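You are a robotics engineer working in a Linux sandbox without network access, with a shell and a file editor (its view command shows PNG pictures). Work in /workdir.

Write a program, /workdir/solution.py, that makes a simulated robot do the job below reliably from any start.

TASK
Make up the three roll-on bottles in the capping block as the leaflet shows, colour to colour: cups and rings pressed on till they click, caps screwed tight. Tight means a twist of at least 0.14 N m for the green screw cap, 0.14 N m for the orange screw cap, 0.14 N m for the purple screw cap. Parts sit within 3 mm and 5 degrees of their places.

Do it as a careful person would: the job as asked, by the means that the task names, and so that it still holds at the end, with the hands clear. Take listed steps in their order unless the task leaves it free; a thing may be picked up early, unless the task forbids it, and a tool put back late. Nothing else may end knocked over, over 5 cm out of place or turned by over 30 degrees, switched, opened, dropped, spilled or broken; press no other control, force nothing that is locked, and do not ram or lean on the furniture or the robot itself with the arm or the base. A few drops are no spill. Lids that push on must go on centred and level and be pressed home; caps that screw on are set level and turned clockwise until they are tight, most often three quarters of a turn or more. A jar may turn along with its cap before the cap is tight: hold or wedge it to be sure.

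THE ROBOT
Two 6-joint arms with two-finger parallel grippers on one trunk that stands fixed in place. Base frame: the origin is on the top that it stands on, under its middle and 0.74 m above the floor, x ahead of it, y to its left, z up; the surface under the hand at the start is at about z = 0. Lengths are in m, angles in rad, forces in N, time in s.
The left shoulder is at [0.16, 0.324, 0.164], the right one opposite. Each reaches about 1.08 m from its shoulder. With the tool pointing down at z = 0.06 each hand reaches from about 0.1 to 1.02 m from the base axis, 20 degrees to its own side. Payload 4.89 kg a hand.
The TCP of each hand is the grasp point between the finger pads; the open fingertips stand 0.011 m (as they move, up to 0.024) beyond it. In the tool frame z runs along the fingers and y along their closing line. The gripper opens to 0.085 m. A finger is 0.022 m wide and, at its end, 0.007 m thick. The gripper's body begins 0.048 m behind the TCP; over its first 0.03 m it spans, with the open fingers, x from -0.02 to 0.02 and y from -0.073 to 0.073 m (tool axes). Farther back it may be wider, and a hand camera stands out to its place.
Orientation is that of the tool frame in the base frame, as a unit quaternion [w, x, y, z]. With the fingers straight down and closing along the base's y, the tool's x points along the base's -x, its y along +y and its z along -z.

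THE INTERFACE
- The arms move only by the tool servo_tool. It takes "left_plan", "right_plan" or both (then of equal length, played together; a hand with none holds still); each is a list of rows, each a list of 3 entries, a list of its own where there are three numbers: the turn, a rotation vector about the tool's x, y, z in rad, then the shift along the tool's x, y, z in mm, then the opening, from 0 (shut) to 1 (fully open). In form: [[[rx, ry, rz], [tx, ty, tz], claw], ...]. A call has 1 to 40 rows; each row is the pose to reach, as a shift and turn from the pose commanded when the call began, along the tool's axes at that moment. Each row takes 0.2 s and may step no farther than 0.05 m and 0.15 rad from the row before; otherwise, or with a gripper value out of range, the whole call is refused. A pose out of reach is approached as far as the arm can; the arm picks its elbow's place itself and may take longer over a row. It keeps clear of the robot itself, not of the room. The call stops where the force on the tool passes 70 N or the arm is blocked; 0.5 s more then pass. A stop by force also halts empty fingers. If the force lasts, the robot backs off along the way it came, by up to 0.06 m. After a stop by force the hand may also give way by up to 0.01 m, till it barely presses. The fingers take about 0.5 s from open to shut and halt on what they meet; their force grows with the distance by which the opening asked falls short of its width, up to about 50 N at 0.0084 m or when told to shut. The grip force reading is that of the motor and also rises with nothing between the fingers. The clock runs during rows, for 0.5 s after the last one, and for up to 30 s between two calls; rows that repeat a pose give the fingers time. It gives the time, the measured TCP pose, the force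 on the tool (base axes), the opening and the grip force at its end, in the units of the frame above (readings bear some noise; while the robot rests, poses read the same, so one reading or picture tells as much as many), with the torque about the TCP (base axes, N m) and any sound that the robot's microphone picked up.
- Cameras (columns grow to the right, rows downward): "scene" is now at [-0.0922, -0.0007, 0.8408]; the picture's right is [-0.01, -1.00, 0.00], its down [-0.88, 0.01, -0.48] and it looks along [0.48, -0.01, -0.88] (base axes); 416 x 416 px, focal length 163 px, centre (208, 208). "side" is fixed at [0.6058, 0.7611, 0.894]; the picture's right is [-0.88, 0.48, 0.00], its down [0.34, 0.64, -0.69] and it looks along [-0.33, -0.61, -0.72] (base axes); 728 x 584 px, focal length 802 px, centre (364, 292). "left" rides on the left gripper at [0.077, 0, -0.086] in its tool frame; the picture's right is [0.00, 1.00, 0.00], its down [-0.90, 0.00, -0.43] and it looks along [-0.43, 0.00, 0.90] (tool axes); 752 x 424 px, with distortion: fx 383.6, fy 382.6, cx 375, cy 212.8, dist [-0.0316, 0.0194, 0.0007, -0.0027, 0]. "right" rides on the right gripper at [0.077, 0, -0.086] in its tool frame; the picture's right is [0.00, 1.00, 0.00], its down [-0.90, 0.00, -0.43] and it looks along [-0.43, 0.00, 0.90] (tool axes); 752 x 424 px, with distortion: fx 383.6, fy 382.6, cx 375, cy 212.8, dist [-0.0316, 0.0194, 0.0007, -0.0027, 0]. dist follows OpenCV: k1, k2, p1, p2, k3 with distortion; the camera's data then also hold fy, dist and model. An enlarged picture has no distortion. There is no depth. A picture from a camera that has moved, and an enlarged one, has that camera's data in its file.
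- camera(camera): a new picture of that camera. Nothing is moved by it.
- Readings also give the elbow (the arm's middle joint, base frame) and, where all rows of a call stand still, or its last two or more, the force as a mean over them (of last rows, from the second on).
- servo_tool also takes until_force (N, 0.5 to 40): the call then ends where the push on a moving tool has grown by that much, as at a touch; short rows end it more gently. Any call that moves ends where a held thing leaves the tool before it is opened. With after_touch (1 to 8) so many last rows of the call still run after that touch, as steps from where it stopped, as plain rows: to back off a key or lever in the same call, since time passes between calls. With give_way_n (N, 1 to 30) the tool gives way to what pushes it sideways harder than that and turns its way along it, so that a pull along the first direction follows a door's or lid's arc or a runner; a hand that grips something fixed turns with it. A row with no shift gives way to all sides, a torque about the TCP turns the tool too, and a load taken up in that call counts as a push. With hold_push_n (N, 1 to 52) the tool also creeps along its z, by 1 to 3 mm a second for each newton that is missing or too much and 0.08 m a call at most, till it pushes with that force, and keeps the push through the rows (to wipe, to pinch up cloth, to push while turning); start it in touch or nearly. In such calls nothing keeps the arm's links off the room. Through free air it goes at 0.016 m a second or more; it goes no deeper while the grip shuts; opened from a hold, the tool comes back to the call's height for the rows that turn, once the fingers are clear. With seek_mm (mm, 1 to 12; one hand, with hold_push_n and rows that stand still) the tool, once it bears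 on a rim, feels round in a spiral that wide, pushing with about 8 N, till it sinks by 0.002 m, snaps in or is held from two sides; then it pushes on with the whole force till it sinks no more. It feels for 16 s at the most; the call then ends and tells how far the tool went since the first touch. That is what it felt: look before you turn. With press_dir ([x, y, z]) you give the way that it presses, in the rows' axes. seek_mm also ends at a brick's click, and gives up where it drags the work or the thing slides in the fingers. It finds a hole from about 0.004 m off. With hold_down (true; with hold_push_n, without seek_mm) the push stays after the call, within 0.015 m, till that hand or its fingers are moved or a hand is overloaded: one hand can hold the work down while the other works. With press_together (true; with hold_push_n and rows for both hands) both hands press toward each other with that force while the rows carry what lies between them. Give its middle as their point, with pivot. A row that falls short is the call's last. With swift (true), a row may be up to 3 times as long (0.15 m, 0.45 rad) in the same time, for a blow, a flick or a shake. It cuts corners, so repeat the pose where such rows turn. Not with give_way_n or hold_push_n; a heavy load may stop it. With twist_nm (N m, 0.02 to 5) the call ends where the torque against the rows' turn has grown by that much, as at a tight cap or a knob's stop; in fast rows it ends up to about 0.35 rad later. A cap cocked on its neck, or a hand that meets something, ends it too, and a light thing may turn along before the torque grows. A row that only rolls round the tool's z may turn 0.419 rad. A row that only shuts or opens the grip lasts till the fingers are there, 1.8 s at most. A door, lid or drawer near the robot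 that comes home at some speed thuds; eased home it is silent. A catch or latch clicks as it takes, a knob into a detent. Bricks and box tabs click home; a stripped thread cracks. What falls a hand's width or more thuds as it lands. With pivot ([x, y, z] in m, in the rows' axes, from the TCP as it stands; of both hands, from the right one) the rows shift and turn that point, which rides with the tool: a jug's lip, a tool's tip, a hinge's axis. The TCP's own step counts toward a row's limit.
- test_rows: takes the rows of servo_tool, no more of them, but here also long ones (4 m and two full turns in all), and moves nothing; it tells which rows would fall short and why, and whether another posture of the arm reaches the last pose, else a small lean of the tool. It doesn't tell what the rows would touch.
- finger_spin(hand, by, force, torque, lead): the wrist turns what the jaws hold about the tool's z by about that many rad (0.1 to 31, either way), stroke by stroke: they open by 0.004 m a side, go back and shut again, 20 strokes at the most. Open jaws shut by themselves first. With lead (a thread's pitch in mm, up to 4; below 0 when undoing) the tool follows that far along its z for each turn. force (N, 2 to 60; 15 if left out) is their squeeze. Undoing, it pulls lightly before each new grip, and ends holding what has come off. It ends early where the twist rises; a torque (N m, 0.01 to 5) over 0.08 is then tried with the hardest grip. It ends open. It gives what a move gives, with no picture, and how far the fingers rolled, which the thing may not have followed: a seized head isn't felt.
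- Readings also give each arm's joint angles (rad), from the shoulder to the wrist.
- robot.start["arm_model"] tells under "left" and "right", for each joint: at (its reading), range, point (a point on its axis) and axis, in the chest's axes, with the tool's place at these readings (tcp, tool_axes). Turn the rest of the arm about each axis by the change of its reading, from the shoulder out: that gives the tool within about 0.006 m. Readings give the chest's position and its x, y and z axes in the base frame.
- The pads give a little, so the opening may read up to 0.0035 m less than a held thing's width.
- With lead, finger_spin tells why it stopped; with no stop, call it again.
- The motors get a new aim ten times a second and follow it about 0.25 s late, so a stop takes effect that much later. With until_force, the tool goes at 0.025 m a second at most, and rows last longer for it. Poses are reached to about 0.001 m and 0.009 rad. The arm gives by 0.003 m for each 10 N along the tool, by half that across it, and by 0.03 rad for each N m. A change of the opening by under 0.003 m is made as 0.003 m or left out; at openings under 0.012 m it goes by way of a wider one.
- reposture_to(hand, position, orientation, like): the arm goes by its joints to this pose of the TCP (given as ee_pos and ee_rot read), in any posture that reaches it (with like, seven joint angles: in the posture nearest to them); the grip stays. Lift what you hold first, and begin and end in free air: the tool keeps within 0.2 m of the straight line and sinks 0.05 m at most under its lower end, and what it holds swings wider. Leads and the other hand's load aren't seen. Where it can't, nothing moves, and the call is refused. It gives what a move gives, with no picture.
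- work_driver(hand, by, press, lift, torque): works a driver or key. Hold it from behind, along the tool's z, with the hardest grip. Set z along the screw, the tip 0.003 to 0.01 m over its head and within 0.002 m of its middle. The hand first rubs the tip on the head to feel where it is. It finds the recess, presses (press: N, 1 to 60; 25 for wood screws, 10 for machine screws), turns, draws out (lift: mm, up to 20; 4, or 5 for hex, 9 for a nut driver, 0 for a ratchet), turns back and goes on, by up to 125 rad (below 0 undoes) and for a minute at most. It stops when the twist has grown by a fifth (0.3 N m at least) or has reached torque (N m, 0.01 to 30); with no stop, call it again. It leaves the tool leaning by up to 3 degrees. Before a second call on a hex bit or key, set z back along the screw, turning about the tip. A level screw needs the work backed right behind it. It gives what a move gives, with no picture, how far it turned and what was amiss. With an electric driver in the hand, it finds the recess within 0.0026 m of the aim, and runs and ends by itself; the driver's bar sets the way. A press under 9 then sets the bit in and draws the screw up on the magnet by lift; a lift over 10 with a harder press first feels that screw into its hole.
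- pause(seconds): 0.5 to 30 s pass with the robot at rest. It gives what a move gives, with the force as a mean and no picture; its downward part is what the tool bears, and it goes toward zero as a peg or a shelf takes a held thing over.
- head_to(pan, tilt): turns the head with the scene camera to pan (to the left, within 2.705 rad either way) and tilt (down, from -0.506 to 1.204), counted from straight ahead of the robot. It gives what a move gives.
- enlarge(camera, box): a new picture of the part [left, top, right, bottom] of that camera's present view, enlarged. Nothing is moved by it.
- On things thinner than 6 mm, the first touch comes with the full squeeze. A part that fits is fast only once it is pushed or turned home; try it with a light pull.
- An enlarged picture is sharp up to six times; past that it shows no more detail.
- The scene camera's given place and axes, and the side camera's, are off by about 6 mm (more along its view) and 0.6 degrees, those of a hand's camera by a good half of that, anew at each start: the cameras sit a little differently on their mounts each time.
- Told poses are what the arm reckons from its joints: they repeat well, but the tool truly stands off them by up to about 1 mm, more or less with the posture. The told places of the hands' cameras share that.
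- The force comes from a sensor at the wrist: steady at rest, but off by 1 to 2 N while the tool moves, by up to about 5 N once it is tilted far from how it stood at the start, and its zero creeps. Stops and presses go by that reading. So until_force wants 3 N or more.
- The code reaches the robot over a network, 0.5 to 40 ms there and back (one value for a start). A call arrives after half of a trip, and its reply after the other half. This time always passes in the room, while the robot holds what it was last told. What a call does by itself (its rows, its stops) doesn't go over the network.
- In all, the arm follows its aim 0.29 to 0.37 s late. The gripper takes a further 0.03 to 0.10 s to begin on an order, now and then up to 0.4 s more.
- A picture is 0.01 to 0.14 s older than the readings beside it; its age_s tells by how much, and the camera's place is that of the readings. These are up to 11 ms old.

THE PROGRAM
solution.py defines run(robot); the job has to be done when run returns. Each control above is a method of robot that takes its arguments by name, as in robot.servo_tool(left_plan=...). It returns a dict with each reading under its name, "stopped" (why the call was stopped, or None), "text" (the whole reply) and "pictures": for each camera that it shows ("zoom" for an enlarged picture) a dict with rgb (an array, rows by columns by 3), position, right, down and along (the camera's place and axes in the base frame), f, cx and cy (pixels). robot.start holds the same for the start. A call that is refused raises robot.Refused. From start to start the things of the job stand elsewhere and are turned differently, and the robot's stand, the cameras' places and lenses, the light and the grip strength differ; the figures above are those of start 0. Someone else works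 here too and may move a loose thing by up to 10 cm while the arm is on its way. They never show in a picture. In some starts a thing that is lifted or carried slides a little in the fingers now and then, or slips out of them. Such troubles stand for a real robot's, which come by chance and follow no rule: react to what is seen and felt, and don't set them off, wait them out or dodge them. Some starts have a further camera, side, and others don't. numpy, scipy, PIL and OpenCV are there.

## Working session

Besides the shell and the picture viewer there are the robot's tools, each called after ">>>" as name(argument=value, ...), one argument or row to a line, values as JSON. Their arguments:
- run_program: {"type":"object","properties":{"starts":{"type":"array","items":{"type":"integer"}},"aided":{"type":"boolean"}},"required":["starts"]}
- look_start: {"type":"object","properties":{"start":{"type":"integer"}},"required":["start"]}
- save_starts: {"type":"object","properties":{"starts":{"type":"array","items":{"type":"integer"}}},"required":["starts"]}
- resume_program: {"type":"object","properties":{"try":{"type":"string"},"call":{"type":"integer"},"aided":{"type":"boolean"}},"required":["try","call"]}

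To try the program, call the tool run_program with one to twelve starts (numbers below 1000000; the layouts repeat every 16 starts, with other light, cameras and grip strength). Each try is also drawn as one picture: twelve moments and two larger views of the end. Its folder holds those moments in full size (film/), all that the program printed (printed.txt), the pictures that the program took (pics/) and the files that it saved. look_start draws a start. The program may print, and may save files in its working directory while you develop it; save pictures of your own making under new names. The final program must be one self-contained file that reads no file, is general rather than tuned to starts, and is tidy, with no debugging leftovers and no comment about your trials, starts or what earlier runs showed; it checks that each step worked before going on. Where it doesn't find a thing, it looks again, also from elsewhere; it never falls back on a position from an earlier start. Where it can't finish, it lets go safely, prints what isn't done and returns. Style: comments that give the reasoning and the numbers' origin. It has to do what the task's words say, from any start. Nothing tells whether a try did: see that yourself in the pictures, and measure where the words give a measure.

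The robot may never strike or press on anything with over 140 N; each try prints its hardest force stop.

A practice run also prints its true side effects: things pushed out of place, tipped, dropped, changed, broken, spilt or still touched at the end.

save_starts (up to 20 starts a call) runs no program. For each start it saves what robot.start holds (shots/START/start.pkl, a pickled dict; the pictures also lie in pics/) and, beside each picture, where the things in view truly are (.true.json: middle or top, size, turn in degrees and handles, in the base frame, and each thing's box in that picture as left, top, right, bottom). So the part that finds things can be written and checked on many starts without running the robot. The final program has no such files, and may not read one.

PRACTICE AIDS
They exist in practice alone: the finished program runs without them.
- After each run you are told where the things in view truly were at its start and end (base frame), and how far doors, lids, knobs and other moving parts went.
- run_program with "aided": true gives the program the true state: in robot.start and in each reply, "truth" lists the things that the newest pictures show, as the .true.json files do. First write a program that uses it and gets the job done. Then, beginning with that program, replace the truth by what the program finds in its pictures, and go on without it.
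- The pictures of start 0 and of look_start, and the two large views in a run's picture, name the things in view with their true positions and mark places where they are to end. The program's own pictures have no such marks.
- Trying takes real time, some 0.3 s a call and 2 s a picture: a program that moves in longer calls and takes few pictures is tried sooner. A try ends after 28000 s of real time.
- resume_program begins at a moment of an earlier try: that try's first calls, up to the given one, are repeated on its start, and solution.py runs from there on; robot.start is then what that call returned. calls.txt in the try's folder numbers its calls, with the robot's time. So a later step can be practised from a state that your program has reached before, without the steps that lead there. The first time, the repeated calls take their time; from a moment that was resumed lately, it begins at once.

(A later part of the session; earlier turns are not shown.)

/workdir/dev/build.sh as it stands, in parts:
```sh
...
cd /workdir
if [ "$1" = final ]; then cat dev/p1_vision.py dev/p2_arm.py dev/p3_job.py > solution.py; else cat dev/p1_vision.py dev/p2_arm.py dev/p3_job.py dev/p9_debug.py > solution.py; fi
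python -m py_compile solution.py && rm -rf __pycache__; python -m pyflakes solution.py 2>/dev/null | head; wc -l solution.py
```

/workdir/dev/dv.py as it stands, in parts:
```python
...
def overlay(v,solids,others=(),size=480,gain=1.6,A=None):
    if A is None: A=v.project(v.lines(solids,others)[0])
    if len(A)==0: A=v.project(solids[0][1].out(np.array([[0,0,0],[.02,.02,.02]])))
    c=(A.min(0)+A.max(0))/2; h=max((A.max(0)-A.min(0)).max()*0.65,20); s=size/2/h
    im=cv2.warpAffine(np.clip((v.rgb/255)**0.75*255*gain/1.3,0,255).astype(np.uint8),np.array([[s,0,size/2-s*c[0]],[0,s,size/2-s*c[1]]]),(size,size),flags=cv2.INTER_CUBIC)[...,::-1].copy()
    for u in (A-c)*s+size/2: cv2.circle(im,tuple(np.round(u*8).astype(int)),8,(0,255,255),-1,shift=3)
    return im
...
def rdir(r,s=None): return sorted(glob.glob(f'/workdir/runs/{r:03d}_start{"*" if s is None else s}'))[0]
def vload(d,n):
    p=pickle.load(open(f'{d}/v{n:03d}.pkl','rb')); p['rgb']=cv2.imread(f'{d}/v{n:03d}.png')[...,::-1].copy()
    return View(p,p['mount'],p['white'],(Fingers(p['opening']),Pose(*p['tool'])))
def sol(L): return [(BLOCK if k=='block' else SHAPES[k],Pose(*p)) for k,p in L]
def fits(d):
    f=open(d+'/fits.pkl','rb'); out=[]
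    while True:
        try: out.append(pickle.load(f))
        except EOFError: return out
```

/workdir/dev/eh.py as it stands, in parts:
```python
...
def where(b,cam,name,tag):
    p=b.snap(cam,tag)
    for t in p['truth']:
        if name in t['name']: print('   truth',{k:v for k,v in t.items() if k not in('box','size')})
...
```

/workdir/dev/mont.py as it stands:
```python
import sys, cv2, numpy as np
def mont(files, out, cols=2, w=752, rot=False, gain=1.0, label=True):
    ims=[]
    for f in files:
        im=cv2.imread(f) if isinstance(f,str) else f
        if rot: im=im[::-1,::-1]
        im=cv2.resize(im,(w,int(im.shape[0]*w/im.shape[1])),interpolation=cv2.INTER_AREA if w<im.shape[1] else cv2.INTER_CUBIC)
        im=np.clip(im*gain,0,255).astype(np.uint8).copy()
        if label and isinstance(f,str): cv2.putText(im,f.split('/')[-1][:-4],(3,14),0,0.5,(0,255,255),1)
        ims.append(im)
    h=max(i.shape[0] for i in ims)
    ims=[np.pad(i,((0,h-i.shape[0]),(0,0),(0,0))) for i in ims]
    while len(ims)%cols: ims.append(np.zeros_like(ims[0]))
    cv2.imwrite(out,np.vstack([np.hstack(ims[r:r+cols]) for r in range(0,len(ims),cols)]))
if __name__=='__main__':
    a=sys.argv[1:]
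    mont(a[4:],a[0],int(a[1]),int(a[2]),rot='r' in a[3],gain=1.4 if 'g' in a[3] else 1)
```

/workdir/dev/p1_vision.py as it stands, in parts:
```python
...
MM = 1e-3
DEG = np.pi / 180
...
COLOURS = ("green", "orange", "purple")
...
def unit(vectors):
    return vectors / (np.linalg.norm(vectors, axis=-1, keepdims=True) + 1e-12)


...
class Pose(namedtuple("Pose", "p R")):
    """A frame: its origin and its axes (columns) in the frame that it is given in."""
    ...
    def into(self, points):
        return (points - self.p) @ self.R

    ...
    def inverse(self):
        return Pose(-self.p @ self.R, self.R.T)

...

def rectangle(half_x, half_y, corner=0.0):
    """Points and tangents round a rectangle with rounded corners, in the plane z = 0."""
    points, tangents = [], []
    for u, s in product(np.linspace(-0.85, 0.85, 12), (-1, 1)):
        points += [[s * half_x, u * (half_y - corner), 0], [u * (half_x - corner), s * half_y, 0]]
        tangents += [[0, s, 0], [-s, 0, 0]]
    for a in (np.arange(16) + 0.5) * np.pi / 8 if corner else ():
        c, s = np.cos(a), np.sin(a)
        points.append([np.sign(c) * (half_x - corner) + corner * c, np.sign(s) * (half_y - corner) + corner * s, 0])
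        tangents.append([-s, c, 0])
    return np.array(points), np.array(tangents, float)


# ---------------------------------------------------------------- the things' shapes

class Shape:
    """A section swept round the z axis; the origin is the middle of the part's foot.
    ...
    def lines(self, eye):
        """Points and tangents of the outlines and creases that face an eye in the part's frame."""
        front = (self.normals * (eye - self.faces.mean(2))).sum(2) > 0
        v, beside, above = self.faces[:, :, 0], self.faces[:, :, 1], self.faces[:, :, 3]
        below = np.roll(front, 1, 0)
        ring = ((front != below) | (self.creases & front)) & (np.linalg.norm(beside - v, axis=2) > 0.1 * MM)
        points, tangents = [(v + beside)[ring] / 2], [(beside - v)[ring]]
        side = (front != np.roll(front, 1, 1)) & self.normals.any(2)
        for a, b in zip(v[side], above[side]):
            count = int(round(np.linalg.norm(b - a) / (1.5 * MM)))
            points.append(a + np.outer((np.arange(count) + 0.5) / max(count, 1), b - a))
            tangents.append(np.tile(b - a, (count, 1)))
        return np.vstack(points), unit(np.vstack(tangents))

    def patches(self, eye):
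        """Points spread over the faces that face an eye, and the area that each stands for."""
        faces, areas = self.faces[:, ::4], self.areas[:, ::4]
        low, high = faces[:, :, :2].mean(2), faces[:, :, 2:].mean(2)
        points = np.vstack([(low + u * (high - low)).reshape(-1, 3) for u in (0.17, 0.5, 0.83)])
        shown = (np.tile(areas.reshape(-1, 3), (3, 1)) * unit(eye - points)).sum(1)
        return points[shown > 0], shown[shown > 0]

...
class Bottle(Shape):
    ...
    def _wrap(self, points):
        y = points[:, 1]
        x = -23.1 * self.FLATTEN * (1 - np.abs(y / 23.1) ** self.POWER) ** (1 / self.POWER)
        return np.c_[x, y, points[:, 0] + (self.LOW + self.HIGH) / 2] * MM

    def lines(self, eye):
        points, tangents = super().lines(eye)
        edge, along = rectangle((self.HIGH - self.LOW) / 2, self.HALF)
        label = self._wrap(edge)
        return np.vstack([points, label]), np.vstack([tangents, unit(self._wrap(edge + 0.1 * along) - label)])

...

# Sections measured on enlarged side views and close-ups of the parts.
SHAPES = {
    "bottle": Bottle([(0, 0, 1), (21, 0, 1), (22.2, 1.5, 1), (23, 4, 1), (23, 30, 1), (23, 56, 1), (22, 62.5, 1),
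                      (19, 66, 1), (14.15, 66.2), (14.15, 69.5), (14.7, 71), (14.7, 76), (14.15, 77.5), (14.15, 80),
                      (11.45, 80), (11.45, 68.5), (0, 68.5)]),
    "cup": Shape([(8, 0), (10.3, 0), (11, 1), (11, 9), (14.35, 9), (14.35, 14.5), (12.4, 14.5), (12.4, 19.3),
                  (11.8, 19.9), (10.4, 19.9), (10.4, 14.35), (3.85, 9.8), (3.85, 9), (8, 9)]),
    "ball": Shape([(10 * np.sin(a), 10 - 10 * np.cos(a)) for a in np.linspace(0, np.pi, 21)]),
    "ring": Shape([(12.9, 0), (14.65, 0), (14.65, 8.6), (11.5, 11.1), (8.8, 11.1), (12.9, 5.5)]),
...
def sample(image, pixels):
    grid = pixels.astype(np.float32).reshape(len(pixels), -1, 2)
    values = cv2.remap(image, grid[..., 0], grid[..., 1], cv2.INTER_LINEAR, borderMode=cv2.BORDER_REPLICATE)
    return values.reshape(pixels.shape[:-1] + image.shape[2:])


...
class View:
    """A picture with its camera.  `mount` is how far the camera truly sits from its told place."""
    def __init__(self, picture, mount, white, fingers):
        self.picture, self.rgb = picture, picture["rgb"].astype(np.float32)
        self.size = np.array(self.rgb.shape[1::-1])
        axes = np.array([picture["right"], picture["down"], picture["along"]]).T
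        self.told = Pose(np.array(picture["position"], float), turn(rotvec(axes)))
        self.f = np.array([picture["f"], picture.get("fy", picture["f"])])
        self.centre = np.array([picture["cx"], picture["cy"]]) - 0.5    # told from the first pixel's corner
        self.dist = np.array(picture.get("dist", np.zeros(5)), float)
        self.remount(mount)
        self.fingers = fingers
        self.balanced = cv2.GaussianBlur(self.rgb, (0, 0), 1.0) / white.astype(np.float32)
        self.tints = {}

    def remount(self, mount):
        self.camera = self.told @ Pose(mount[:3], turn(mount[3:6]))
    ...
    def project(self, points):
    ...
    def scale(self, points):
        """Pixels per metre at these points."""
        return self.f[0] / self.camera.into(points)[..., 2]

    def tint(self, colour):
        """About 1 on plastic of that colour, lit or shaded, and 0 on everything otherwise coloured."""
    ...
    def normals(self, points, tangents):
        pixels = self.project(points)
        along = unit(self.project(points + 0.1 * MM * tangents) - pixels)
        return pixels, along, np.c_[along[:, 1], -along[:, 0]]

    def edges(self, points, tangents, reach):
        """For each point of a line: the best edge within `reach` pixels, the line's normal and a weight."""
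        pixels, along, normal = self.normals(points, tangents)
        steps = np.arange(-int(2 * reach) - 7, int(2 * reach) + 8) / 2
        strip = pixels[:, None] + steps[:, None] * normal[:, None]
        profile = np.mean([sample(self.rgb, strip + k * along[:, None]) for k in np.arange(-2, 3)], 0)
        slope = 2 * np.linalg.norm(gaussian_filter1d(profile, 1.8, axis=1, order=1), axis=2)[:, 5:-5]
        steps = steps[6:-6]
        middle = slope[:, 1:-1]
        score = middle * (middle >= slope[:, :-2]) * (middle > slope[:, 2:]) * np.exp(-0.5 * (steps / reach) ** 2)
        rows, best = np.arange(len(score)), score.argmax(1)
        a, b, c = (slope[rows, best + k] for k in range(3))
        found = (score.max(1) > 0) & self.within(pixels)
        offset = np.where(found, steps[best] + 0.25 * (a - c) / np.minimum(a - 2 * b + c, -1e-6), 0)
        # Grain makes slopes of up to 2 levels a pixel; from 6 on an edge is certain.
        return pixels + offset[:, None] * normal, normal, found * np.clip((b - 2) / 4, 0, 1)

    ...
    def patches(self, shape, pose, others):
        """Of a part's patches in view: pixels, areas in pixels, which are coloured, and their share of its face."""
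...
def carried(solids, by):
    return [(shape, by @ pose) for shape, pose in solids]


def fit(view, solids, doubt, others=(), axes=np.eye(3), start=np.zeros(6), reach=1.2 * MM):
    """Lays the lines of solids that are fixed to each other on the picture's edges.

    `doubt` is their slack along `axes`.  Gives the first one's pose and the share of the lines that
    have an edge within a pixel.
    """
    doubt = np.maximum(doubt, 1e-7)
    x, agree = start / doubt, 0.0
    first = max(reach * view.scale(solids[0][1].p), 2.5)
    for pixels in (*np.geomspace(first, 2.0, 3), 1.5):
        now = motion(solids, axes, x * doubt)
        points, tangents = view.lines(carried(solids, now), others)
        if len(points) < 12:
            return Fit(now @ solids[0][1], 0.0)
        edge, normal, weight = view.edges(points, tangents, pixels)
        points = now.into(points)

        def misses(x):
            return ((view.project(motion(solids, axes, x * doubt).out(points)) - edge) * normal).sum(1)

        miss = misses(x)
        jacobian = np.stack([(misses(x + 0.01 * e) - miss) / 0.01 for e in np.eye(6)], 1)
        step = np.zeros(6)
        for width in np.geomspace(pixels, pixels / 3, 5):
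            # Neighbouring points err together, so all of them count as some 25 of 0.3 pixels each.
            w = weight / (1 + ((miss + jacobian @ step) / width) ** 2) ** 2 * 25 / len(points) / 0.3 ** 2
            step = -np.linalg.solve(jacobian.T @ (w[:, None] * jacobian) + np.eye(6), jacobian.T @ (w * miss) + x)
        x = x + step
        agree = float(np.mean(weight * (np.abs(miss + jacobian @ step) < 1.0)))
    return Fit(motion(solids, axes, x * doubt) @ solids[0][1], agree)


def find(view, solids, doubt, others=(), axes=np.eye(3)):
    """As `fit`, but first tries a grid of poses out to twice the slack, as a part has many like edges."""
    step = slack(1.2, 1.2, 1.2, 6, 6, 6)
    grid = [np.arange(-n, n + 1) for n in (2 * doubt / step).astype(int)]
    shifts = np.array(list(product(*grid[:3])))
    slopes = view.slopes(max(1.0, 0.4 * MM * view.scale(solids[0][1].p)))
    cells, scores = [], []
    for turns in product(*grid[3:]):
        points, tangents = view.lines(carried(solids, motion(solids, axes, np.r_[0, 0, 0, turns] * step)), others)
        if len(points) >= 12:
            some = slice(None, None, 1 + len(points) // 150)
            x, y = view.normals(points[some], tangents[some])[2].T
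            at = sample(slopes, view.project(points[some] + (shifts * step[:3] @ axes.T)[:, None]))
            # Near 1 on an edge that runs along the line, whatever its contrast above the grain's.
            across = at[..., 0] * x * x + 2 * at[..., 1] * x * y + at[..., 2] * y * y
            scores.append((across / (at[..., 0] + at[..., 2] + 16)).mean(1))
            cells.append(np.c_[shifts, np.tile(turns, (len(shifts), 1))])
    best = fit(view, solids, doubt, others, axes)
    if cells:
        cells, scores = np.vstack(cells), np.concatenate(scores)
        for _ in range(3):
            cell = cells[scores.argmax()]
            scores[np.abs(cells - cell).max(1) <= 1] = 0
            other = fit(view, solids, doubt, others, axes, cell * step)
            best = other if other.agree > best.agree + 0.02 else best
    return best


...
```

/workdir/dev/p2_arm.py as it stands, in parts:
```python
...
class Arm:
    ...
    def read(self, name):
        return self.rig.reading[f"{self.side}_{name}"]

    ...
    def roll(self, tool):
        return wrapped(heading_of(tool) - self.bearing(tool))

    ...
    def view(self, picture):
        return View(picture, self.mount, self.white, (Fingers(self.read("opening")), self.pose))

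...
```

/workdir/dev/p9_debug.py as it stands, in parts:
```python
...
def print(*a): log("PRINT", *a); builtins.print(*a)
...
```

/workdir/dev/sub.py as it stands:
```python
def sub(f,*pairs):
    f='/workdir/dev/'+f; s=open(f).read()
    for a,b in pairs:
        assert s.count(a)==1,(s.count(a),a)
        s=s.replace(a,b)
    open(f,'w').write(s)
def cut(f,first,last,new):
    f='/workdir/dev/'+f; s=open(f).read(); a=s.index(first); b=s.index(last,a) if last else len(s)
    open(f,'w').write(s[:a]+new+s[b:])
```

View /workdir/view/a.png

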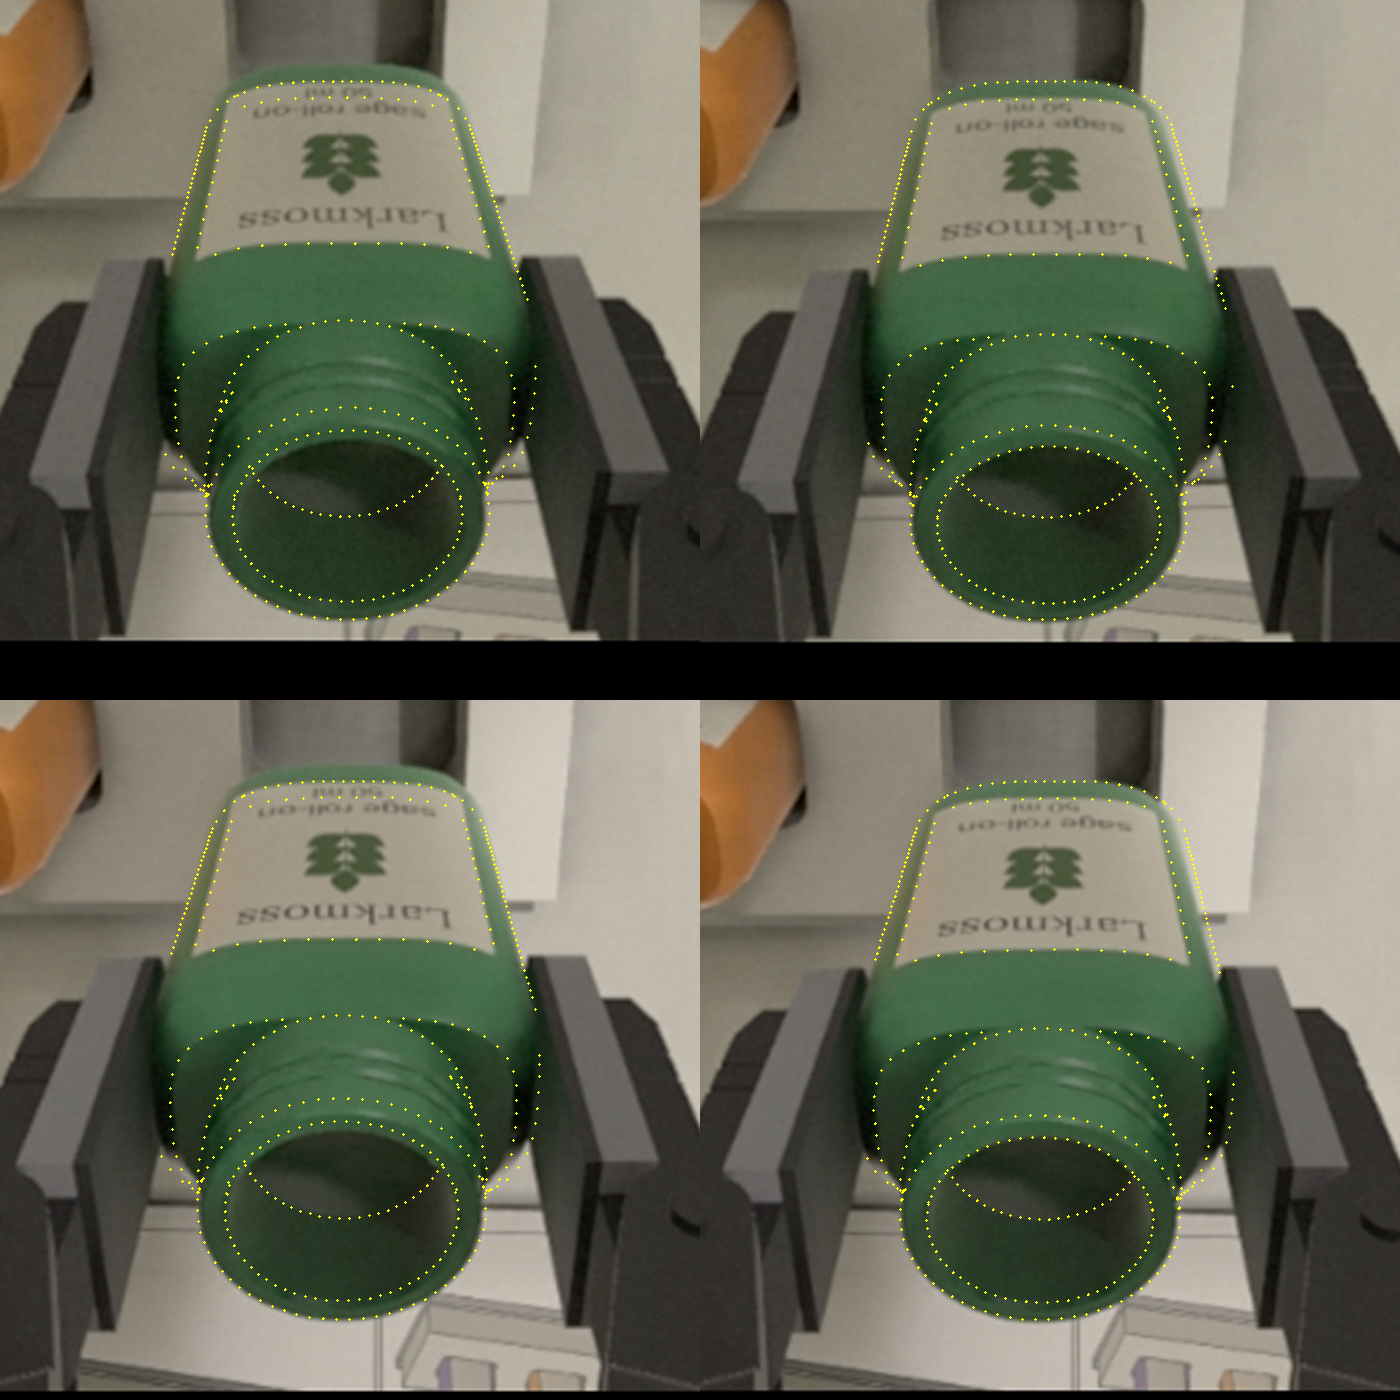

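```bash
cd /workdir/dev
cp p1_vision.py p1_v018.py && python - <<'E'
from sub import *
sub('p1_vision.py',
('''        """Points and tangents of the outlines and creases that face an eye in the part's frame."""
''','''        """Points and tangents of the outlines and creases that face an eye in the part's frame.

        Seen from the eye, each line runs so that the plastic's colour is on its left.
        """
'''),
('''[(beside - v)[ring]]
''','''[np.where(below[..., None], v - beside, beside - v)[ring]]
'''),
('''        for a, b in zip(v[side], above[side]):
''','''        for a, b in zip(np.where(front[..., None], above, v)[side], np.where(front[..., None], v, above)[side]):
'''),
('''unit(self._wrap(edge + 0.1 * along) - label)])''','''unit(label - self._wrap(edge + 0.1 * along))])'''),
('''# Sections measured on''','''class Ball(Shape):
    """Is white, so any colour is outside its outline."""

    def lines(self, eye):
        points, tangents = super().lines(eye)
        return points, -tangents


# Sections measured on'''),
('''"ball": Shape(''','''"ball": Ball('''),
('''        self.tints = {}
''','''        self.tints = {}
        self.vivid = cv2.GaussianBlur(np.max([self.tint(colour) for colour in COLOURS], 0), (0, 0), 1.0)
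'''),
('''    def edges(self, points, tangents, reach):
''','''    def colour_is_left(self, pixels, normal):
        """False where a line through the pixels would have the colour on its wrong side."""
        return sample(self.vivid, pixels + 2 * normal) > sample(self.vivid, pixels - 2 * normal) - 0.25

    def edges(self, points, tangents, reach):
'''),
('''        rows, best = np.arange(len(score)), score.argmax(1)
''','''        score *= self.colour_is_left(strip[:, 6:-6], normal[:, None])
        rows, best = np.arange(len(score)), score.argmax(1)
'''),
('''            x, y = view.normals(points[some], tangents[some])[2].T
            at = sample(slopes, view.project(points[some] + (shifts * step[:3] @ axes.T)[:, None]))
''','''            normal = view.normals(points[some], tangents[some])[2]
            pixels = view.project(points[some] + (shifts * step[:3] @ axes.T)[:, None])
            at, (x, y) = sample(slopes, pixels), normal.T
'''),
('''            scores.append((across / (at[..., 0] + at[..., 2] + 16)).mean(1))
''','''            scores.append((view.colour_is_left(pixels, normal) * across / (at[..., 0] + at[..., 2] + 16)).mean(1))
'''),
)
E
cat > t23.py <<'E'
# re-run logged finds with the present code
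from dv import *
from multiprocessing import Pool
def one(d):
    out=[]
    for i,f in enumerate(fits(d)):
        S=sol(f['solids']); old=S[0][1]; S=carried(S,Pose(*f['prior'])@old.inverse())
        v=vload(d,f['n']); p,a=find(v,S,f['doubt'],sol(f['others']),f['axes'])
        held=not np.allclose(f['axes'],np.eye(3))
        out.append((d[-11:],f['n'],('H' if held else '')+'+'.join(k[:3] for k,_ in f['solids']),f['agree'],a,(p.p-old.p)*1000,(p.p-f['prior'][0])*1000))
    return out
if __name__=='__main__':
    R=sum(Pool(2).map(one,sorted(glob.glob('/workdir/runs/018_start*/'))[:0]+[rdir(18,s) for s in (1,4,5,7,9,12,13,14)]),[])
    pickle.dump(R,open('/tmp/t23.pkl','wb'))
    for k in sorted({r[2] for r in R}):
        q=[r for r in R if r[2]==k]; print(k,len(q),'old',np.percentile([r[3] for r in q],[0,10,50]),'new',np.percentile([r[4] for r in q],[0,10,50]),'diff',np.percentile([np.linalg.norm(r[5]) for r in q],[50,90,100]))
    for r in R:
        if np.linalg.norm(r[5])>0.8: print(r[0],r[1],r[2],f'{r[3]:.2f} {r[4]:.2f}',r[5],r[6])
E
time python t23.py
```

```text
Hbal 19 old [0.8  0.8  0.88] new [0.8  0.8  0.88] diff [0. 0. 0.]
Hbot 26 old [0.39 0.42 0.56] new [0.32 0.37 0.54] diff [0.09 1.98 3.5 ]
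Hcap 19 old [0.67 0.68 0.83] new [0.64 0.67 0.82] diff [0.03 0.2  1.12]
Hcup 19 old [0.58 0.6  0.64] new [0.52 0.54 0.57] diff [0.11 0.16 0.16]
Hrin 19 old [0.84 0.85 0.88] new [0.76 0.77 0.79] diff [0.03 0.06 0.11]
bal 57 old [0.89 0.91 0.96] new [0.89 0.91 0.96] diff [0. 0. 0.]
blo 26 old [0.87 0.89 0.98] new [0.87 0.89 0.98] diff [0.   0.   0.01]
bot 86 old [0.57 0.67 0.72] new [0.54 0.62 0.69] diff [0.02 0.05 0.12]
bot+cup 38 old [0.53 0.56 0.66] new [0.52 0.54 0.64] diff [0.01 0.03 0.04]
bot+cup+bal 38 old [0.54 0.56 0.61] new [0.52 0.54 0.6 ] diff [0.02 0.03 0.04]
bot+cup+bal+rin 38 old [0.51 0.58 0.67] new [0.46 0.54 0.64] diff [0.01 0.06 0.33]
bot+cup+bal+rin+cap 57 old [0.76 0.78 0.83] new [0.58 0.7  0.74] diff [0.02 0.04 0.34]
cap 95 old [0.6  0.72 0.82] new [0.55 0.66 0.73] diff [0.16 0.55 1.38]
cup 57 old [0.58 0.63 0.67] new [0.53 0.57 0.62] diff [0.03 0.07 0.09]
rin 57 old [0.75 0.77 0.85] new [0.68 0.74 0.79] diff [0.02 0.06 0.13]
/018_start4 274 cap 0.85 0.66 [ 0.72  0.53 -0.63] [ 1.26  0.53 -0.48]
/018_start4 292 cap 0.80 0.55 [ 0.62  0.38 -0.72] [ 1.06  0.36 -0.3 ]
/018_start4 298 cap 0.87 0.64 [ 0.68  0.87 -0.82] [ 1.14  0.89 -0.36]
/018_start7 314 Hcap 0.94 0.95 [-0.05  1.09  0.22] [-0.02 -0.35  0.28]
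/018_start9 78 Hbot 0.50 0.44 [-3.4   0.77  0.33] [0.09 0.46 0.04]
/018_start9 84 Hbot 0.39 0.37 [-2.11  0.14  0.01] [-4.21 -1.16 -0.04]
/018_start9 102 Hbot 0.40 0.32 [-1.78  0.35  0.34] [-6.18  0.46  0.47]
018_start12 219 Hbot 0.54 0.50 [-3.13  0.81 -0.06] [ 0.44  0.28 -0.52]
real	3m52.385s
user	6m58.173s
sys	0m6.137s
```

```bash
cd /workdir/dev && cat > t24.py <<'E'
from dv import *
ims=[]
for s,n,k in ((4,292,1),(4,274,1),(9,78,0)):
    d=rdir(18,s); f=[x for x in fits(d) if x['n']==n][k]; v=vload(d,n); S=sol(f['solids']); O=sol(f['others'])
    if s==9: S=[(S[0][0],Pose(*f['prior']))]
    P,T=v.lines(S,O); px,al,no=v.normals(P,T); ok=v.colour_is_left(px,no)
    ims.append(overlay(v,S,O,size=480,A=px))
    v.rgb=np.dstack([v.vivid*150]*3); im=overlay(v,S,O,size=480,A=px)
    A=px; c=(A.min(0)+A.max(0))/2; h=max((A.max(0)-A.min(0)).max()*0.65,20); sc=240/h
    for u,o,nn in zip((A-c)*sc+240,ok,no):
        cv2.line(im,tuple(np.round(u).astype(int)),tuple(np.round(u+6*nn).astype(int)),(0,255,0) if o else (0,0,255),1)
    ims.append(im)
mont(ims[::2]+ims[1::2],'/workdir/view/a.png',3,480)
E
python t24.py
```

```text
(no output)
```

View /workdir/view/a.png

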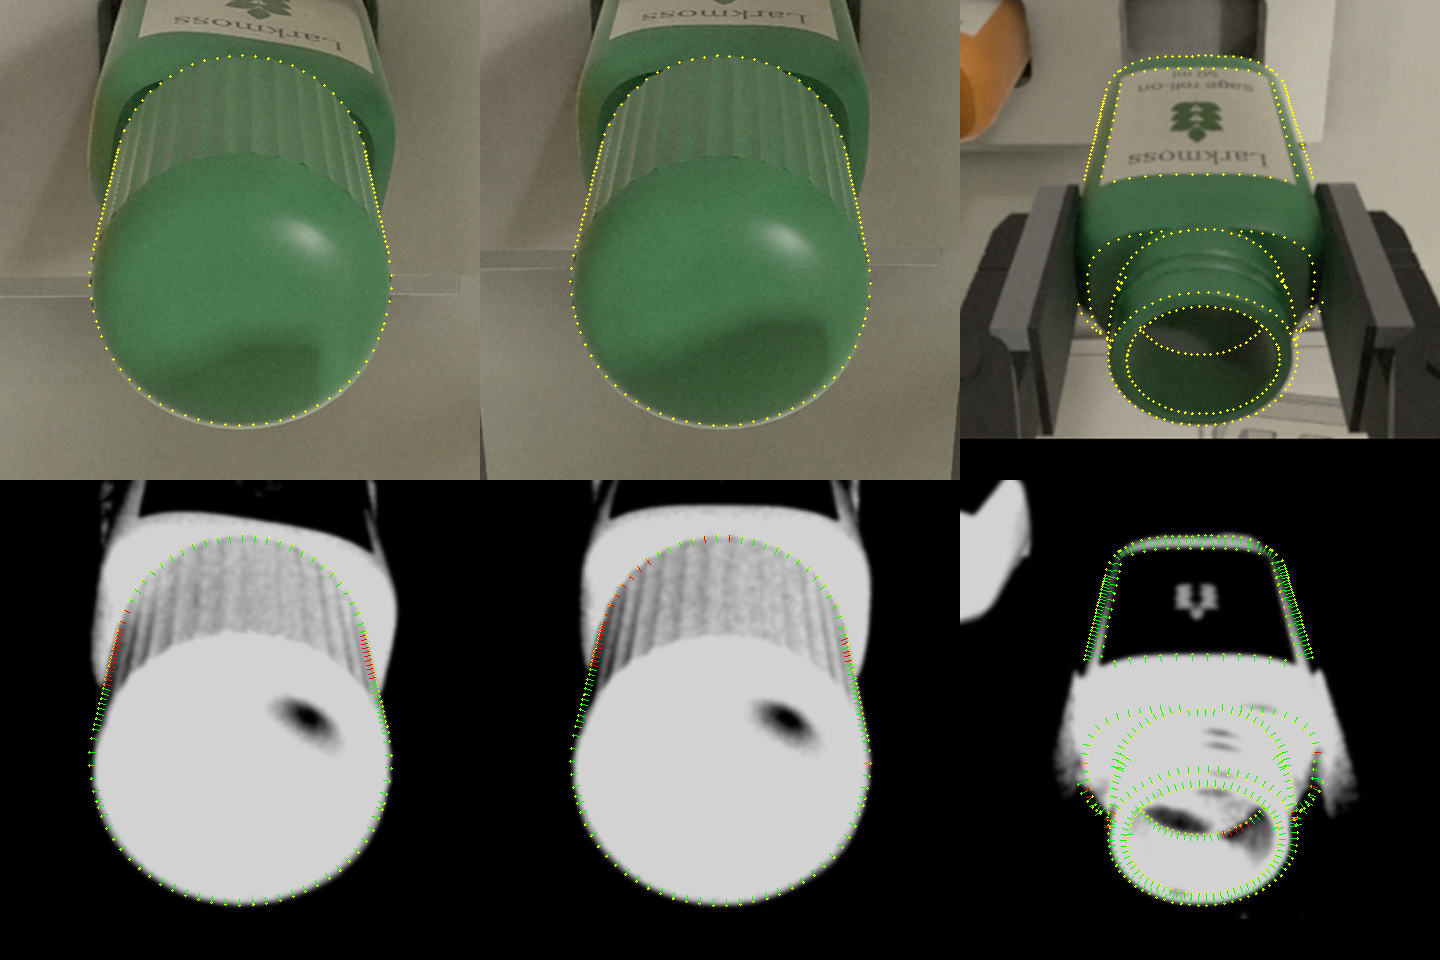

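```bash
cd /workdir/dev && python - <<'E'
from sub import *
sub('p1_vision.py',
('''        """False where a line through the pixels would have the colour on its wrong side."""
        return sample(self.vivid, pixels + 2 * normal) > sample(self.vivid, pixels - 2 * normal) - 0.25
''','''        """False where a line through the pixels has colour on its right only.  Flanks are pale, so a little counts."""
        return 0.25 + 6 * sample(self.vivid, pixels + 3 * normal) > sample(self.vivid, pixels - 3 * normal)
'''))
E
sed -i 's/(1,4,5,7,9,12,13,14)/(4,7,9,12)/' t23.py; python t23.py
```

```text
Hbal 7 old [0.8  0.84 0.89] new [0.8  0.84 0.89] diff [0. 0. 0.]
Hbot 14 old [0.39 0.4  0.54] new [0.33 0.37 0.51] diff [0.18 2.13 3.16]
Hcap 7 old [0.67 0.67 0.83] new [0.67 0.68 0.83] diff [0.   0.   0.01]
Hcup 7 old [0.58 0.59 0.63] new [0.52 0.53 0.57] diff [0.1  0.12 0.13]
Hrin 7 old [0.85 0.85 0.91] new [0.85 0.85 0.88] diff [0.   0.01 0.01]
bal 21 old [0.89 0.91 0.95] new [0.89 0.91 0.95] diff [0. 0. 0.]
blo 14 old [0.87 0.88 0.97] new [0.87 0.88 0.97] diff [0.   0.   0.01]
bot 38 old [0.57 0.66 0.7 ] new [0.55 0.65 0.7 ] diff [0.01 0.02 0.13]
bot+cup 14 old [0.53 0.55 0.66] new [0.52 0.55 0.65] diff [0.01 0.02 0.02]
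bot+cup+bal 14 old [0.54 0.55 0.6 ] new [0.54 0.55 0.61] diff [0.01 0.02 0.03]
bot+cup+bal+rin 14 old [0.51 0.54 0.66] new [0.51 0.54 0.66] diff [0.   0.03 0.07]
bot+cup+bal+rin+cap 21 old [0.76 0.76 0.84] new [0.75 0.76 0.84] diff [0.   0.   0.01]
cap 35 old [0.6  0.73 0.84] new [0.6  0.72 0.84] diff [0.   0.   0.09]
cup 21 old [0.58 0.61 0.64] new [0.55 0.59 0.63] diff [0.04 0.08 0.11]
rin 21 old [0.76 0.76 0.83] new [0.73 0.75 0.81] diff [0.01 0.02 0.04]
/018_start9 84 Hbot 0.39 0.33 [-1.93  0.18  0.25] [-4.03 -1.13  0.2 ]
/018_start9 102 Hbot 0.40 0.37 [-1.05  0.23  1.93] [-5.45  0.34  2.06]
018_start12 219 Hbot 0.54 0.51 [-3.08  0.68 -0.18] [ 0.49  0.15 -0.64]
```

```bash
cd /workdir/dev && cat > t25.py <<'E'
from dv import *
from multiprocessing import Pool
V=[(9,9,2),(0.25,1,2),(0.15,3,2),(0.1,4,2),(0.1,3,3),(0.2,2,3),(0.1,2,2)]
def one(d):
    out=[]
    for f in fits(d):
        held=not np.allclose(f['axes'],np.eye(3)); k=f['solids'][0][0]
        if d.endswith('start9') and f['n']>78: continue
        if not (held and k=='bottle' or k=='cap' and not held and f['prior'][0][2]>0.06 and f['n']%2): continue
        S=[(SHAPES[k],Pose(*f['prior']))]; O=sol(f['others']); v=vload(d,f['n']); row=[]
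        for a,b,c in V:
            View.colour_is_left=lambda s,p,n: a+b*sample(s.vivid,p+c*n)>sample(s.vivid,p-c*n)
            p,t=fit(v,S,f['doubt'],O,f['axes']); fa=0
            if held:
                q,fa=fit(v,S,f['doubt'],O,f['axes'],start=np.array([-1.7*MM,0,0,0,-2.6*DEG,0])); 
                if np.linalg.norm(q.p-p.p)<2*MM: fa=0
            row.append((t,fa))
        out.append((k,row))
    return out
if __name__=='__main__':
    R=sum(Pool(2).map(one,[d for d in sorted(glob.glob('/workdir/runs/018_start*')) if os.path.exists(d+'/fits.pkl')]),[])
    B=np.array([r for k,r in R if k=='bottle']); C=np.array([r for k,r in R if k=='cap'])
    for i,v in enumerate(V): print(v,len(B),(B[:,i,1]>0).sum(),'true',np.percentile(B[:,i,0],[0,50]),'margin',np.sort(B[:,i,0]-B[:,i,1])[:5],'cap',np.percentile(C[:,i,0],[0,10,50]))
E
time python t25.py
```

```text
(9, 9, 2) 31 30 true [0.44 0.61] margin [-0.08 -0.05 -0.04 -0.04 -0.04] cap [0.77 0.79 0.84]
(0.25, 1, 2) 31 15 true [0.44 0.57] margin [-0.03 -0.02 -0.02 -0.01 -0.  ] cap [0.65 0.66 0.73]
(0.15, 3, 2) 31 13 true [0.42 0.58] margin [-0.03 -0.03 -0.02 -0.02  0.02] cap [0.65 0.74 0.83]
(0.1, 4, 2) 31 13 true [0.42 0.58] margin [-0.04 -0.03 -0.02 -0.01  0.02] cap [0.72 0.75 0.84]
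(0.1, 3, 3) 31 11 true [0.42 0.57] margin [-0.03 -0.03 -0.02 -0.01  0.01] cap [0.65 0.73 0.83]
(0.2, 2, 3) 31 13 true [0.43 0.58] margin [-0.03 -0.02 -0.02 -0.01 -0.01] cap [0.67 0.72 0.83]
(0.1, 2, 2) 31 11 true [0.43 0.58] margin [-0.03 -0.02 -0.01 -0.01  0.01] cap [0.66 0.71 0.82]
real	0m38.269s
user	1m13.839s
sys	0m0.553s
```

```bash
cd /workdir/dev && python - <<'E'
from sub import *
sub('p1_vision.py',
('''        return 0.25 + 6 * sample(self.vivid, pixels + 3 * normal) > sample(self.vivid, pixels - 3 * normal)
''','''        return 0.15 + 3 * sample(self.vivid, pixels + 2 * normal) > sample(self.vivid, pixels - 2 * normal)
'''),
('''        agree = float(np.mean(weight * (np.abs(miss + jacobian @ step) < 1.0)))
''','''        agree = float(np.mean(weight * (np.abs(miss + jacobian @ step) < 1.0) - 2 * ~view.colour_is_left(edge, normal)))
'''))
E
sed -i 's/^V=.*/V=[(0.15,3,2),(0.1,4,2),(0.2,3,2),(0.2,2,3),(0.1,2,2)]/' t25.py; python t25.py; cat > t26.py <<'E'
from dv import *
d=rdir(18,9); f=[x for x in fits(d) if x['n']==78][0]; v=vload(d,78); O=sol(f['others']); S=[(SHAPES['bottle'],Pose(*f['prior']))]
ims=[]
for st in (np.zeros(6),np.array([-1.7*MM,0,0,0,-2.6*DEG,0])):
    p,a=fit(v,S,f['doubt'],O,f['axes'],start=st); print(a,(p.p-S[0][1].p)*1000)
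    P,T=v.lines([(S[0][0],p)],O); px,al,no=v.normals(P,T); e,n,w=v.edges(P,T,1.5); ok=v.colour_is_left(e,n); inl=np.abs(((px-e)*n).sum(1))<1
    im=overlay(v,S,O,size=720,A=px); A=px; c=(A.min(0)+A.max(0))/2; h=max((A.max(0)-A.min(0)).max()*0.65,20); sc=360/h
    for u,o,i,ww in zip((A-c)*sc+360,ok,inl,w): cv2.circle(im,tuple(np.round(u).astype(int)),3,(0,0,255) if not o else (0,int(255*ww*i),0) if ww*i>0.05 else (255,0,0),-1)
    ims.append(im)
mont(ims,'/workdir/view/a.png',2,720)
E
python t26.py
```

```text
(0.15, 3, 2) 31 13 true [0.37 0.54] margin [-0.01  0.04  0.05  0.05  0.06] cap [0.51 0.62 0.83]
(0.1, 4, 2) 31 13 true [0.37 0.54] margin [-0.02  0.03  0.04  0.04  0.05] cap [0.6  0.67 0.84]
(0.2, 3, 2) 31 14 true [0.39 0.55] margin [-0.01  0.    0.04  0.05  0.05] cap [0.58 0.65 0.83]
(0.2, 2, 3) 31 13 true [0.35 0.51] margin [0.06 0.07 0.08 0.08 0.08] cap [0.52 0.59 0.82]
(0.1, 2, 2) 31 11 true [0.36 0.52] margin [0.03 0.06 0.08 0.09 0.09] cap [0.48 0.57 0.82]
0.36628935665919865 [ 0.26  0.34 -0.38]
0.37442181365830557 [ 2.96 -0.3  -1.17]
```

View /workdir/view/a.png

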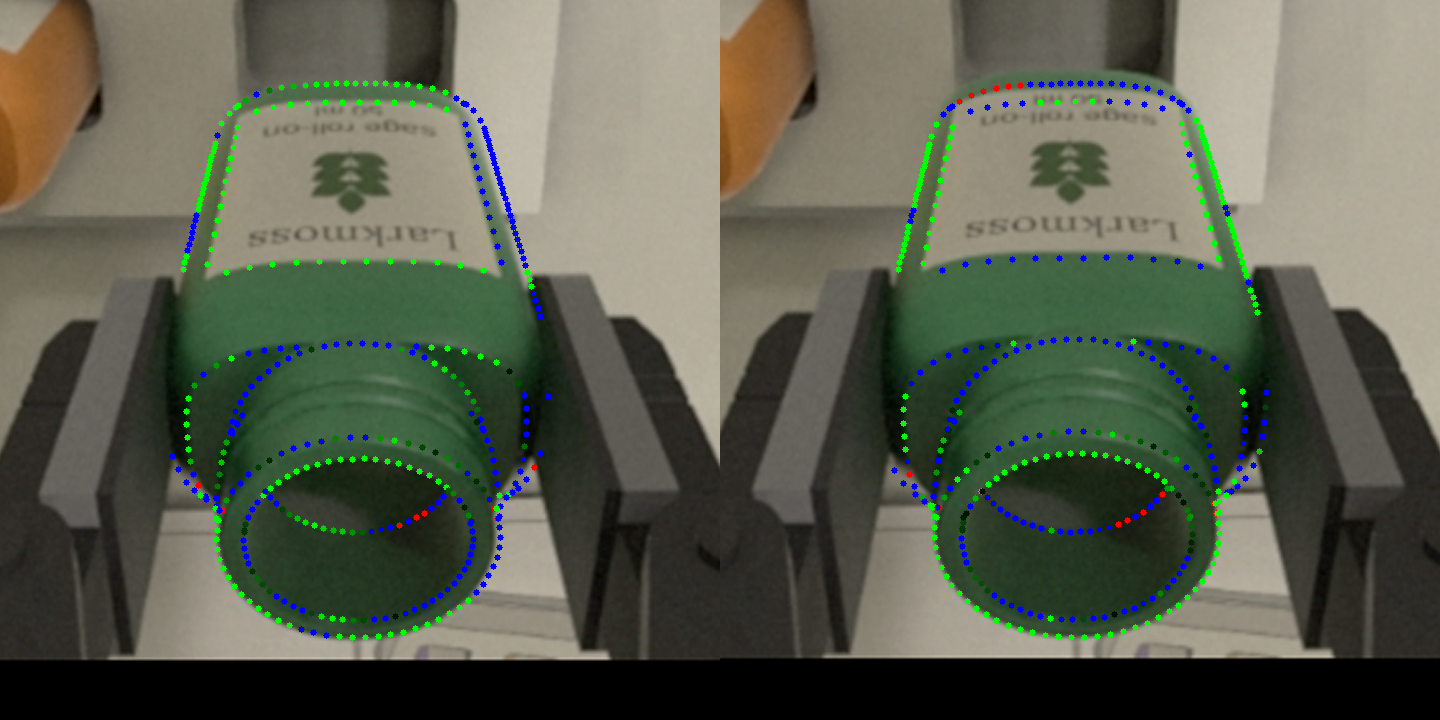

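```bash
cd /workdir/dev && python - <<'E'
from sub import *
cut('p1_vision.py','def rectangle(','# ---------------------------------------------------------------- the things','''def rectangle(half_x, half_y, corner=0.0):
    """Points counter-clockwise round a rectangle with rounded corners, and the piece of line that each stands for."""
    points, pieces = [], []
    x, y = half_x - corner, half_y - corner
    for u, s in product(np.linspace(-0.85, 0.85, 12), (-1, 1)):
        points += [[s * half_x, u * y, 0], [u * x, s * half_y, 0]]
        pieces += [[0, s * y / 6, 0], [-s * x / 6, 0, 0]]
    for a in (np.arange(16) + 0.5) * np.pi / 8 if corner else ():
        c, s = np.cos(a), np.sin(a)
        points.append([np.sign(c) * x + corner * c, np.sign(s) * y + corner * s, 0])
        pieces.append(np.array([-s, c, 0]) * corner * np.pi / 8)
    return np.array(points), np.array(pieces, float)


''')
cut('p1_vision.py','''    def lines(self, eye):
        """Points and tangents of the outlines''','    def patches(self, eye):','''    def lines(self, eye):
        """The outlines and creases that face an eye in the part's frame: the middles of short pieces, and the pieces.

        Seen from the eye, each piece runs so that the plastic's colour is on its left.
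        """
        front = (self.normals * (eye - self.faces.mean(2))).sum(2) > 0
        v, beside, above = self.faces[:, :, 0], self.faces[:, :, 1], self.faces[:, :, 3]
        below = np.roll(front, 1, 0)
        ring = ((front != below) | (self.creases & front)) & (np.linalg.norm(beside - v, axis=2) > 0.1 * MM)
        points, pieces = [(v + beside)[ring] / 2], [np.where(below[..., None], v - beside, beside - v)[ring]]
        side = (front != np.roll(front, 1, 1)) & self.normals.any(2)
        for a, b in zip(np.where(front[..., None], above, v)[side], np.where(front[..., None], v, above)[side]):
            count = max(int(round(np.linalg.norm(b - a) / (1.5 * MM))), 1)
            points.append(a + np.outer((np.arange(count) + 0.5) / count, b - a))
            pieces.append(np.tile((b - a) / count, (count, 1)))
        return np.vstack(points), np.vstack(pieces)

''')
s=open('/workdir/dev/p1_vision.py').read().replace('tangents','pieces'); open('/workdir/dev/p1_vision.py','w').write(s)
sub('p1_vision.py',
('unit(label - self._wrap(edge + 0.1 * along))','label - self._wrap(edge + along)'),
('''        pixels = self.project(points)
        along = unit(self.project(points + 0.1 * MM * pieces) - pixels)
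        return pixels, along, np.c_[along[:, 1], -along[:, 0]]
''','''        """For pieces of line: their pixels, their normals (to the left) and their shares of the whole length."""
        pixels = self.project(points)
        along = self.project(points + pieces) - pixels
        lengths = np.linalg.norm(along, axis=1)
        return pixels, unit(along[:, ::-1] * [1, -1]), lengths / lengths.sum()
'''),
('''        pixels, along, normal = self.normals(points, pieces)
''','''        pixels, normal, _ = self.normals(points, pieces)
        along = normal[:, ::-1] * [-1, 1]
'''),
('''    for pixels in (*np.geomspace(first, 2.0, 3), 1.5):''','''    for pixels in (*np.geomspace(first, 2.0, 3), 2.0):'''),
('''        points = now.into(points)
''','''        share, points = view.normals(points, pieces)[2], now.into(points)
'''),
('''** 2 * 25 / len(points) / 0.3 ** 2''','''** 2 * 25 * share / 0.3 ** 2'''),
('''        agree = float(np.mean(weight * (np.abs(miss + jacobian @ step) < 1.0) - 2 * ~view.colour_is_left(edge, normal)))
''','''        agree = share @ (weight / (1 + ((miss + jacobian @ step) / 1.2) ** 4) - ~view.colour_is_left(edge, normal))
'''),
('''            normal = view.normals(points[some], pieces[some])[2]
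''','''            _, normal, share = view.normals(points[some], pieces[some])
'''),
('''across / (at[..., 0] + at[..., 2] + 16)).mean(1))''','''across / (at[..., 0] + at[..., 2] + 16)) @ share)'''),
('''0.15 + 3 * sample(self.vivid, pixels + 2 * normal) > sample(self.vivid, pixels - 2 * normal)''','''0.2 + 2 * sample(self.vivid, pixels + 3 * normal) > sample(self.vivid, pixels - 3 * normal)'''),
)
E
python t25.py; cat > t27.py <<'E'
# systematic misses of the models, by line (radius, height)
from dv import *
from collections import defaultdict
from multiprocessing import Pool
def one(d):
    out=[]
    for f in fits(d):
        if len(f['solids'])>1 or f['solids'][0][0] not in ('bottle','cup') or f['agree']<0.5 or d.endswith('t9') and f['n']>70: continue
        k=f['solids'][0][0]; S=[(SHAPES[k],Pose(*f['prior']))]; O=sol(f['others']); v=vload(d,f['n']); p,a=fit(v,S,f['doubt'],O,f['axes'])
        P,T=v.lines([(S[0][0],p)],O); px,no,sh=v.normals(P,T); e,n,w=v.edges(P,T,0.8*MM*v.scale(p.p)); m=((px-e)*n).sum(1)/v.scale(P)/MM
        q=p.into(P)/MM; t=unit(T@p.R)
        for a,b,c,ww in zip(q,t,m,w):
            if abs(b[2])>0.5: key=('side' if abs(a[1])>18.5 or k!='bottle' or a[2]>60 else 'labelside',int(a[2]//12*12) if k=='bottle' else int(a[2]//4*4))
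            else: key=('ring',round(a[2],1),int(np.hypot(*a[:2])) if k=='cup' or a[2]>66.1 else 0)
            out.append((k,key,c,ww))
    return out
if __name__=='__main__':
    R=sum(Pool(2).map(one,[d for d in sorted(glob.glob('/workdir/runs/018_start*')) if os.path.exists(d+'/fits.pkl')]),[])
    G=defaultdict(list)
    for k,key,c,w in R: G[(k,)+key].append((c,w))
    for key in sorted(G):
        a=np.array(G[key]); g=a[a[:,1]>0.5,0]
        if len(a)>250 and len(g): print(*key,'n',len(a),f'w {a[:,1].mean():.2f}',np.percentile(g,[25,50,75]))
E
python t27.py
```

```text
(0.15, 3, 2) 31 7 true [0.47 0.65] margin [0.07 0.11 0.12 0.12 0.12] cap [0.7  0.76 0.85]
(0.1, 4, 2) 31 5 true [0.47 0.65] margin [0.07 0.09 0.11 0.12 0.12] cap [0.73 0.78 0.85]
(0.2, 3, 2) 31 8 true [0.47 0.66] margin [0.07 0.11 0.12 0.12 0.12] cap [0.71 0.76 0.85]
(0.2, 2, 3) 31 5 true [0.44 0.64] margin [0.06 0.1  0.11 0.13 0.15] cap [0.69 0.74 0.85]
(0.1, 2, 2) 31 4 true [0.45 0.65] margin [0.07 0.12 0.13 0.16 0.56] cap [0.69 0.73 0.85]
bottle labelside 0 n 300 w 0.77 [-0.16 -0.1  -0.05]
bottle labelside 12 n 852 w 1.00 [-0.05 -0.02  0.09]
bottle labelside 24 n 900 w 1.00 [-0.05 -0.03  0.02]
bottle labelside 36 n 1200 w 1.00 [-0.05 -0.03  0.  ]
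bottle labelside 48 n 300 w 1.00 [-0.06 -0.04 -0.01]
bottle ring 1.5 0 n 1408 w 0.75 [-0.05  0.01  0.07]
bottle ring 4.0 0 n 847 w 0.86 [-0.2  -0.13 -0.09]
bottle ring 10.2 0 n 1104 w 1.00 [-0.03  0.01  0.05]
bottle ring 54.4 0 n 1800 w 1.00 [-0.03 -0.    0.02]
bottle ring 56.0 0 n 946 w 0.99 [-0.26 -0.08  0.05]
bottle ring 62.5 0 n 2080 w 0.96 [-0.27 -0.08 -0.  ]
bottle ring 66.0 0 n 5782 w 0.73 [-0.13 -0.    0.12]
bottle ring 66.2 14 n 3983 w 0.73 [-0.22 -0.15 -0.07]
bottle ring 68.5 11 n 4343 w 0.67 [-0.07 -0.03 -0.  ]
bottle ring 69.5 14 n 1326 w 0.70 [-0.02  0.14  0.51]
bottle ring 71.0 14 n 2565 w 0.79 [-0.1   0.11  0.22]
bottle ring 76.0 14 n 1214 w 0.89 [-0.34  0.06  0.19]
bottle ring 77.5 14 n 365 w 0.73 [-0.05  0.06  0.18]
bottle ring 80.0 11 n 9600 w 0.89 [-0.05  0.01  0.06]
bottle ring 80.0 14 n 9600 w 0.90 [0.01 0.07 0.17]
bottle side 0 n 952 w 0.87 [-0.17 -0.08 -0.02]
bottle side 12 n 1704 w 0.92 [-0.14 -0.05  0.  ]
bottle side 24 n 2400 w 0.97 [-0.1  -0.03  0.01]
bottle side 36 n 2316 w 0.97 [-0.11 -0.05 -0.01]
bottle side 48 n 1798 w 0.96 [-0.11 -0.04  0.01]
bottle side 60 n 1677 w 0.73 [-0.23 -0.09  0.01]
bottle side 72 n 1850 w 0.83 [-0.24  0.    0.32]
cup ring 0.0 7 n 1062 w 0.79 [-0.19 -0.12 -0.06]
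cup ring 1.0 10 n 1033 w 0.97 [-0.02 -0.    0.01]
cup ring 9.0 3 n 3731 w 0.86 [-0.56 -0.09 -0.01]
cup ring 9.0 14 n 3129 w 0.87 [0.01 0.03 0.12]
cup ring 9.8 3 n 6994 w 0.93 [-0.16 -0.03  0.07]
cup ring 14.3 10 n 1035 w 0.68 [-0.03 -0.    0.03]
cup ring 14.4 10 n 2635 w 0.54 [-0.04  0.01  0.04]
cup ring 14.5 12 n 3577 w 0.78 [-0.02  0.01  0.04]
cup ring 14.5 14 n 4972 w 0.79 [-0.05 -0.01  0.03]
cup ring 19.3 12 n 7232 w 0.92 [-0.05  0.    0.04]
cup ring 19.9 10 n 7232 w 0.91 [-0.21  0.01  0.23]
cup ring 19.9 11 n 7232 w 0.62 [-0.21  0.03  0.08]
cup side 8 n 590 w 0.71 [-0.06  0.02  0.12]
cup side 12 n 599 w 0.85 [-0.03  0.02  0.07]
cup side 16 n 990 w 0.95 [-0.35 -0.12  0.08]
```

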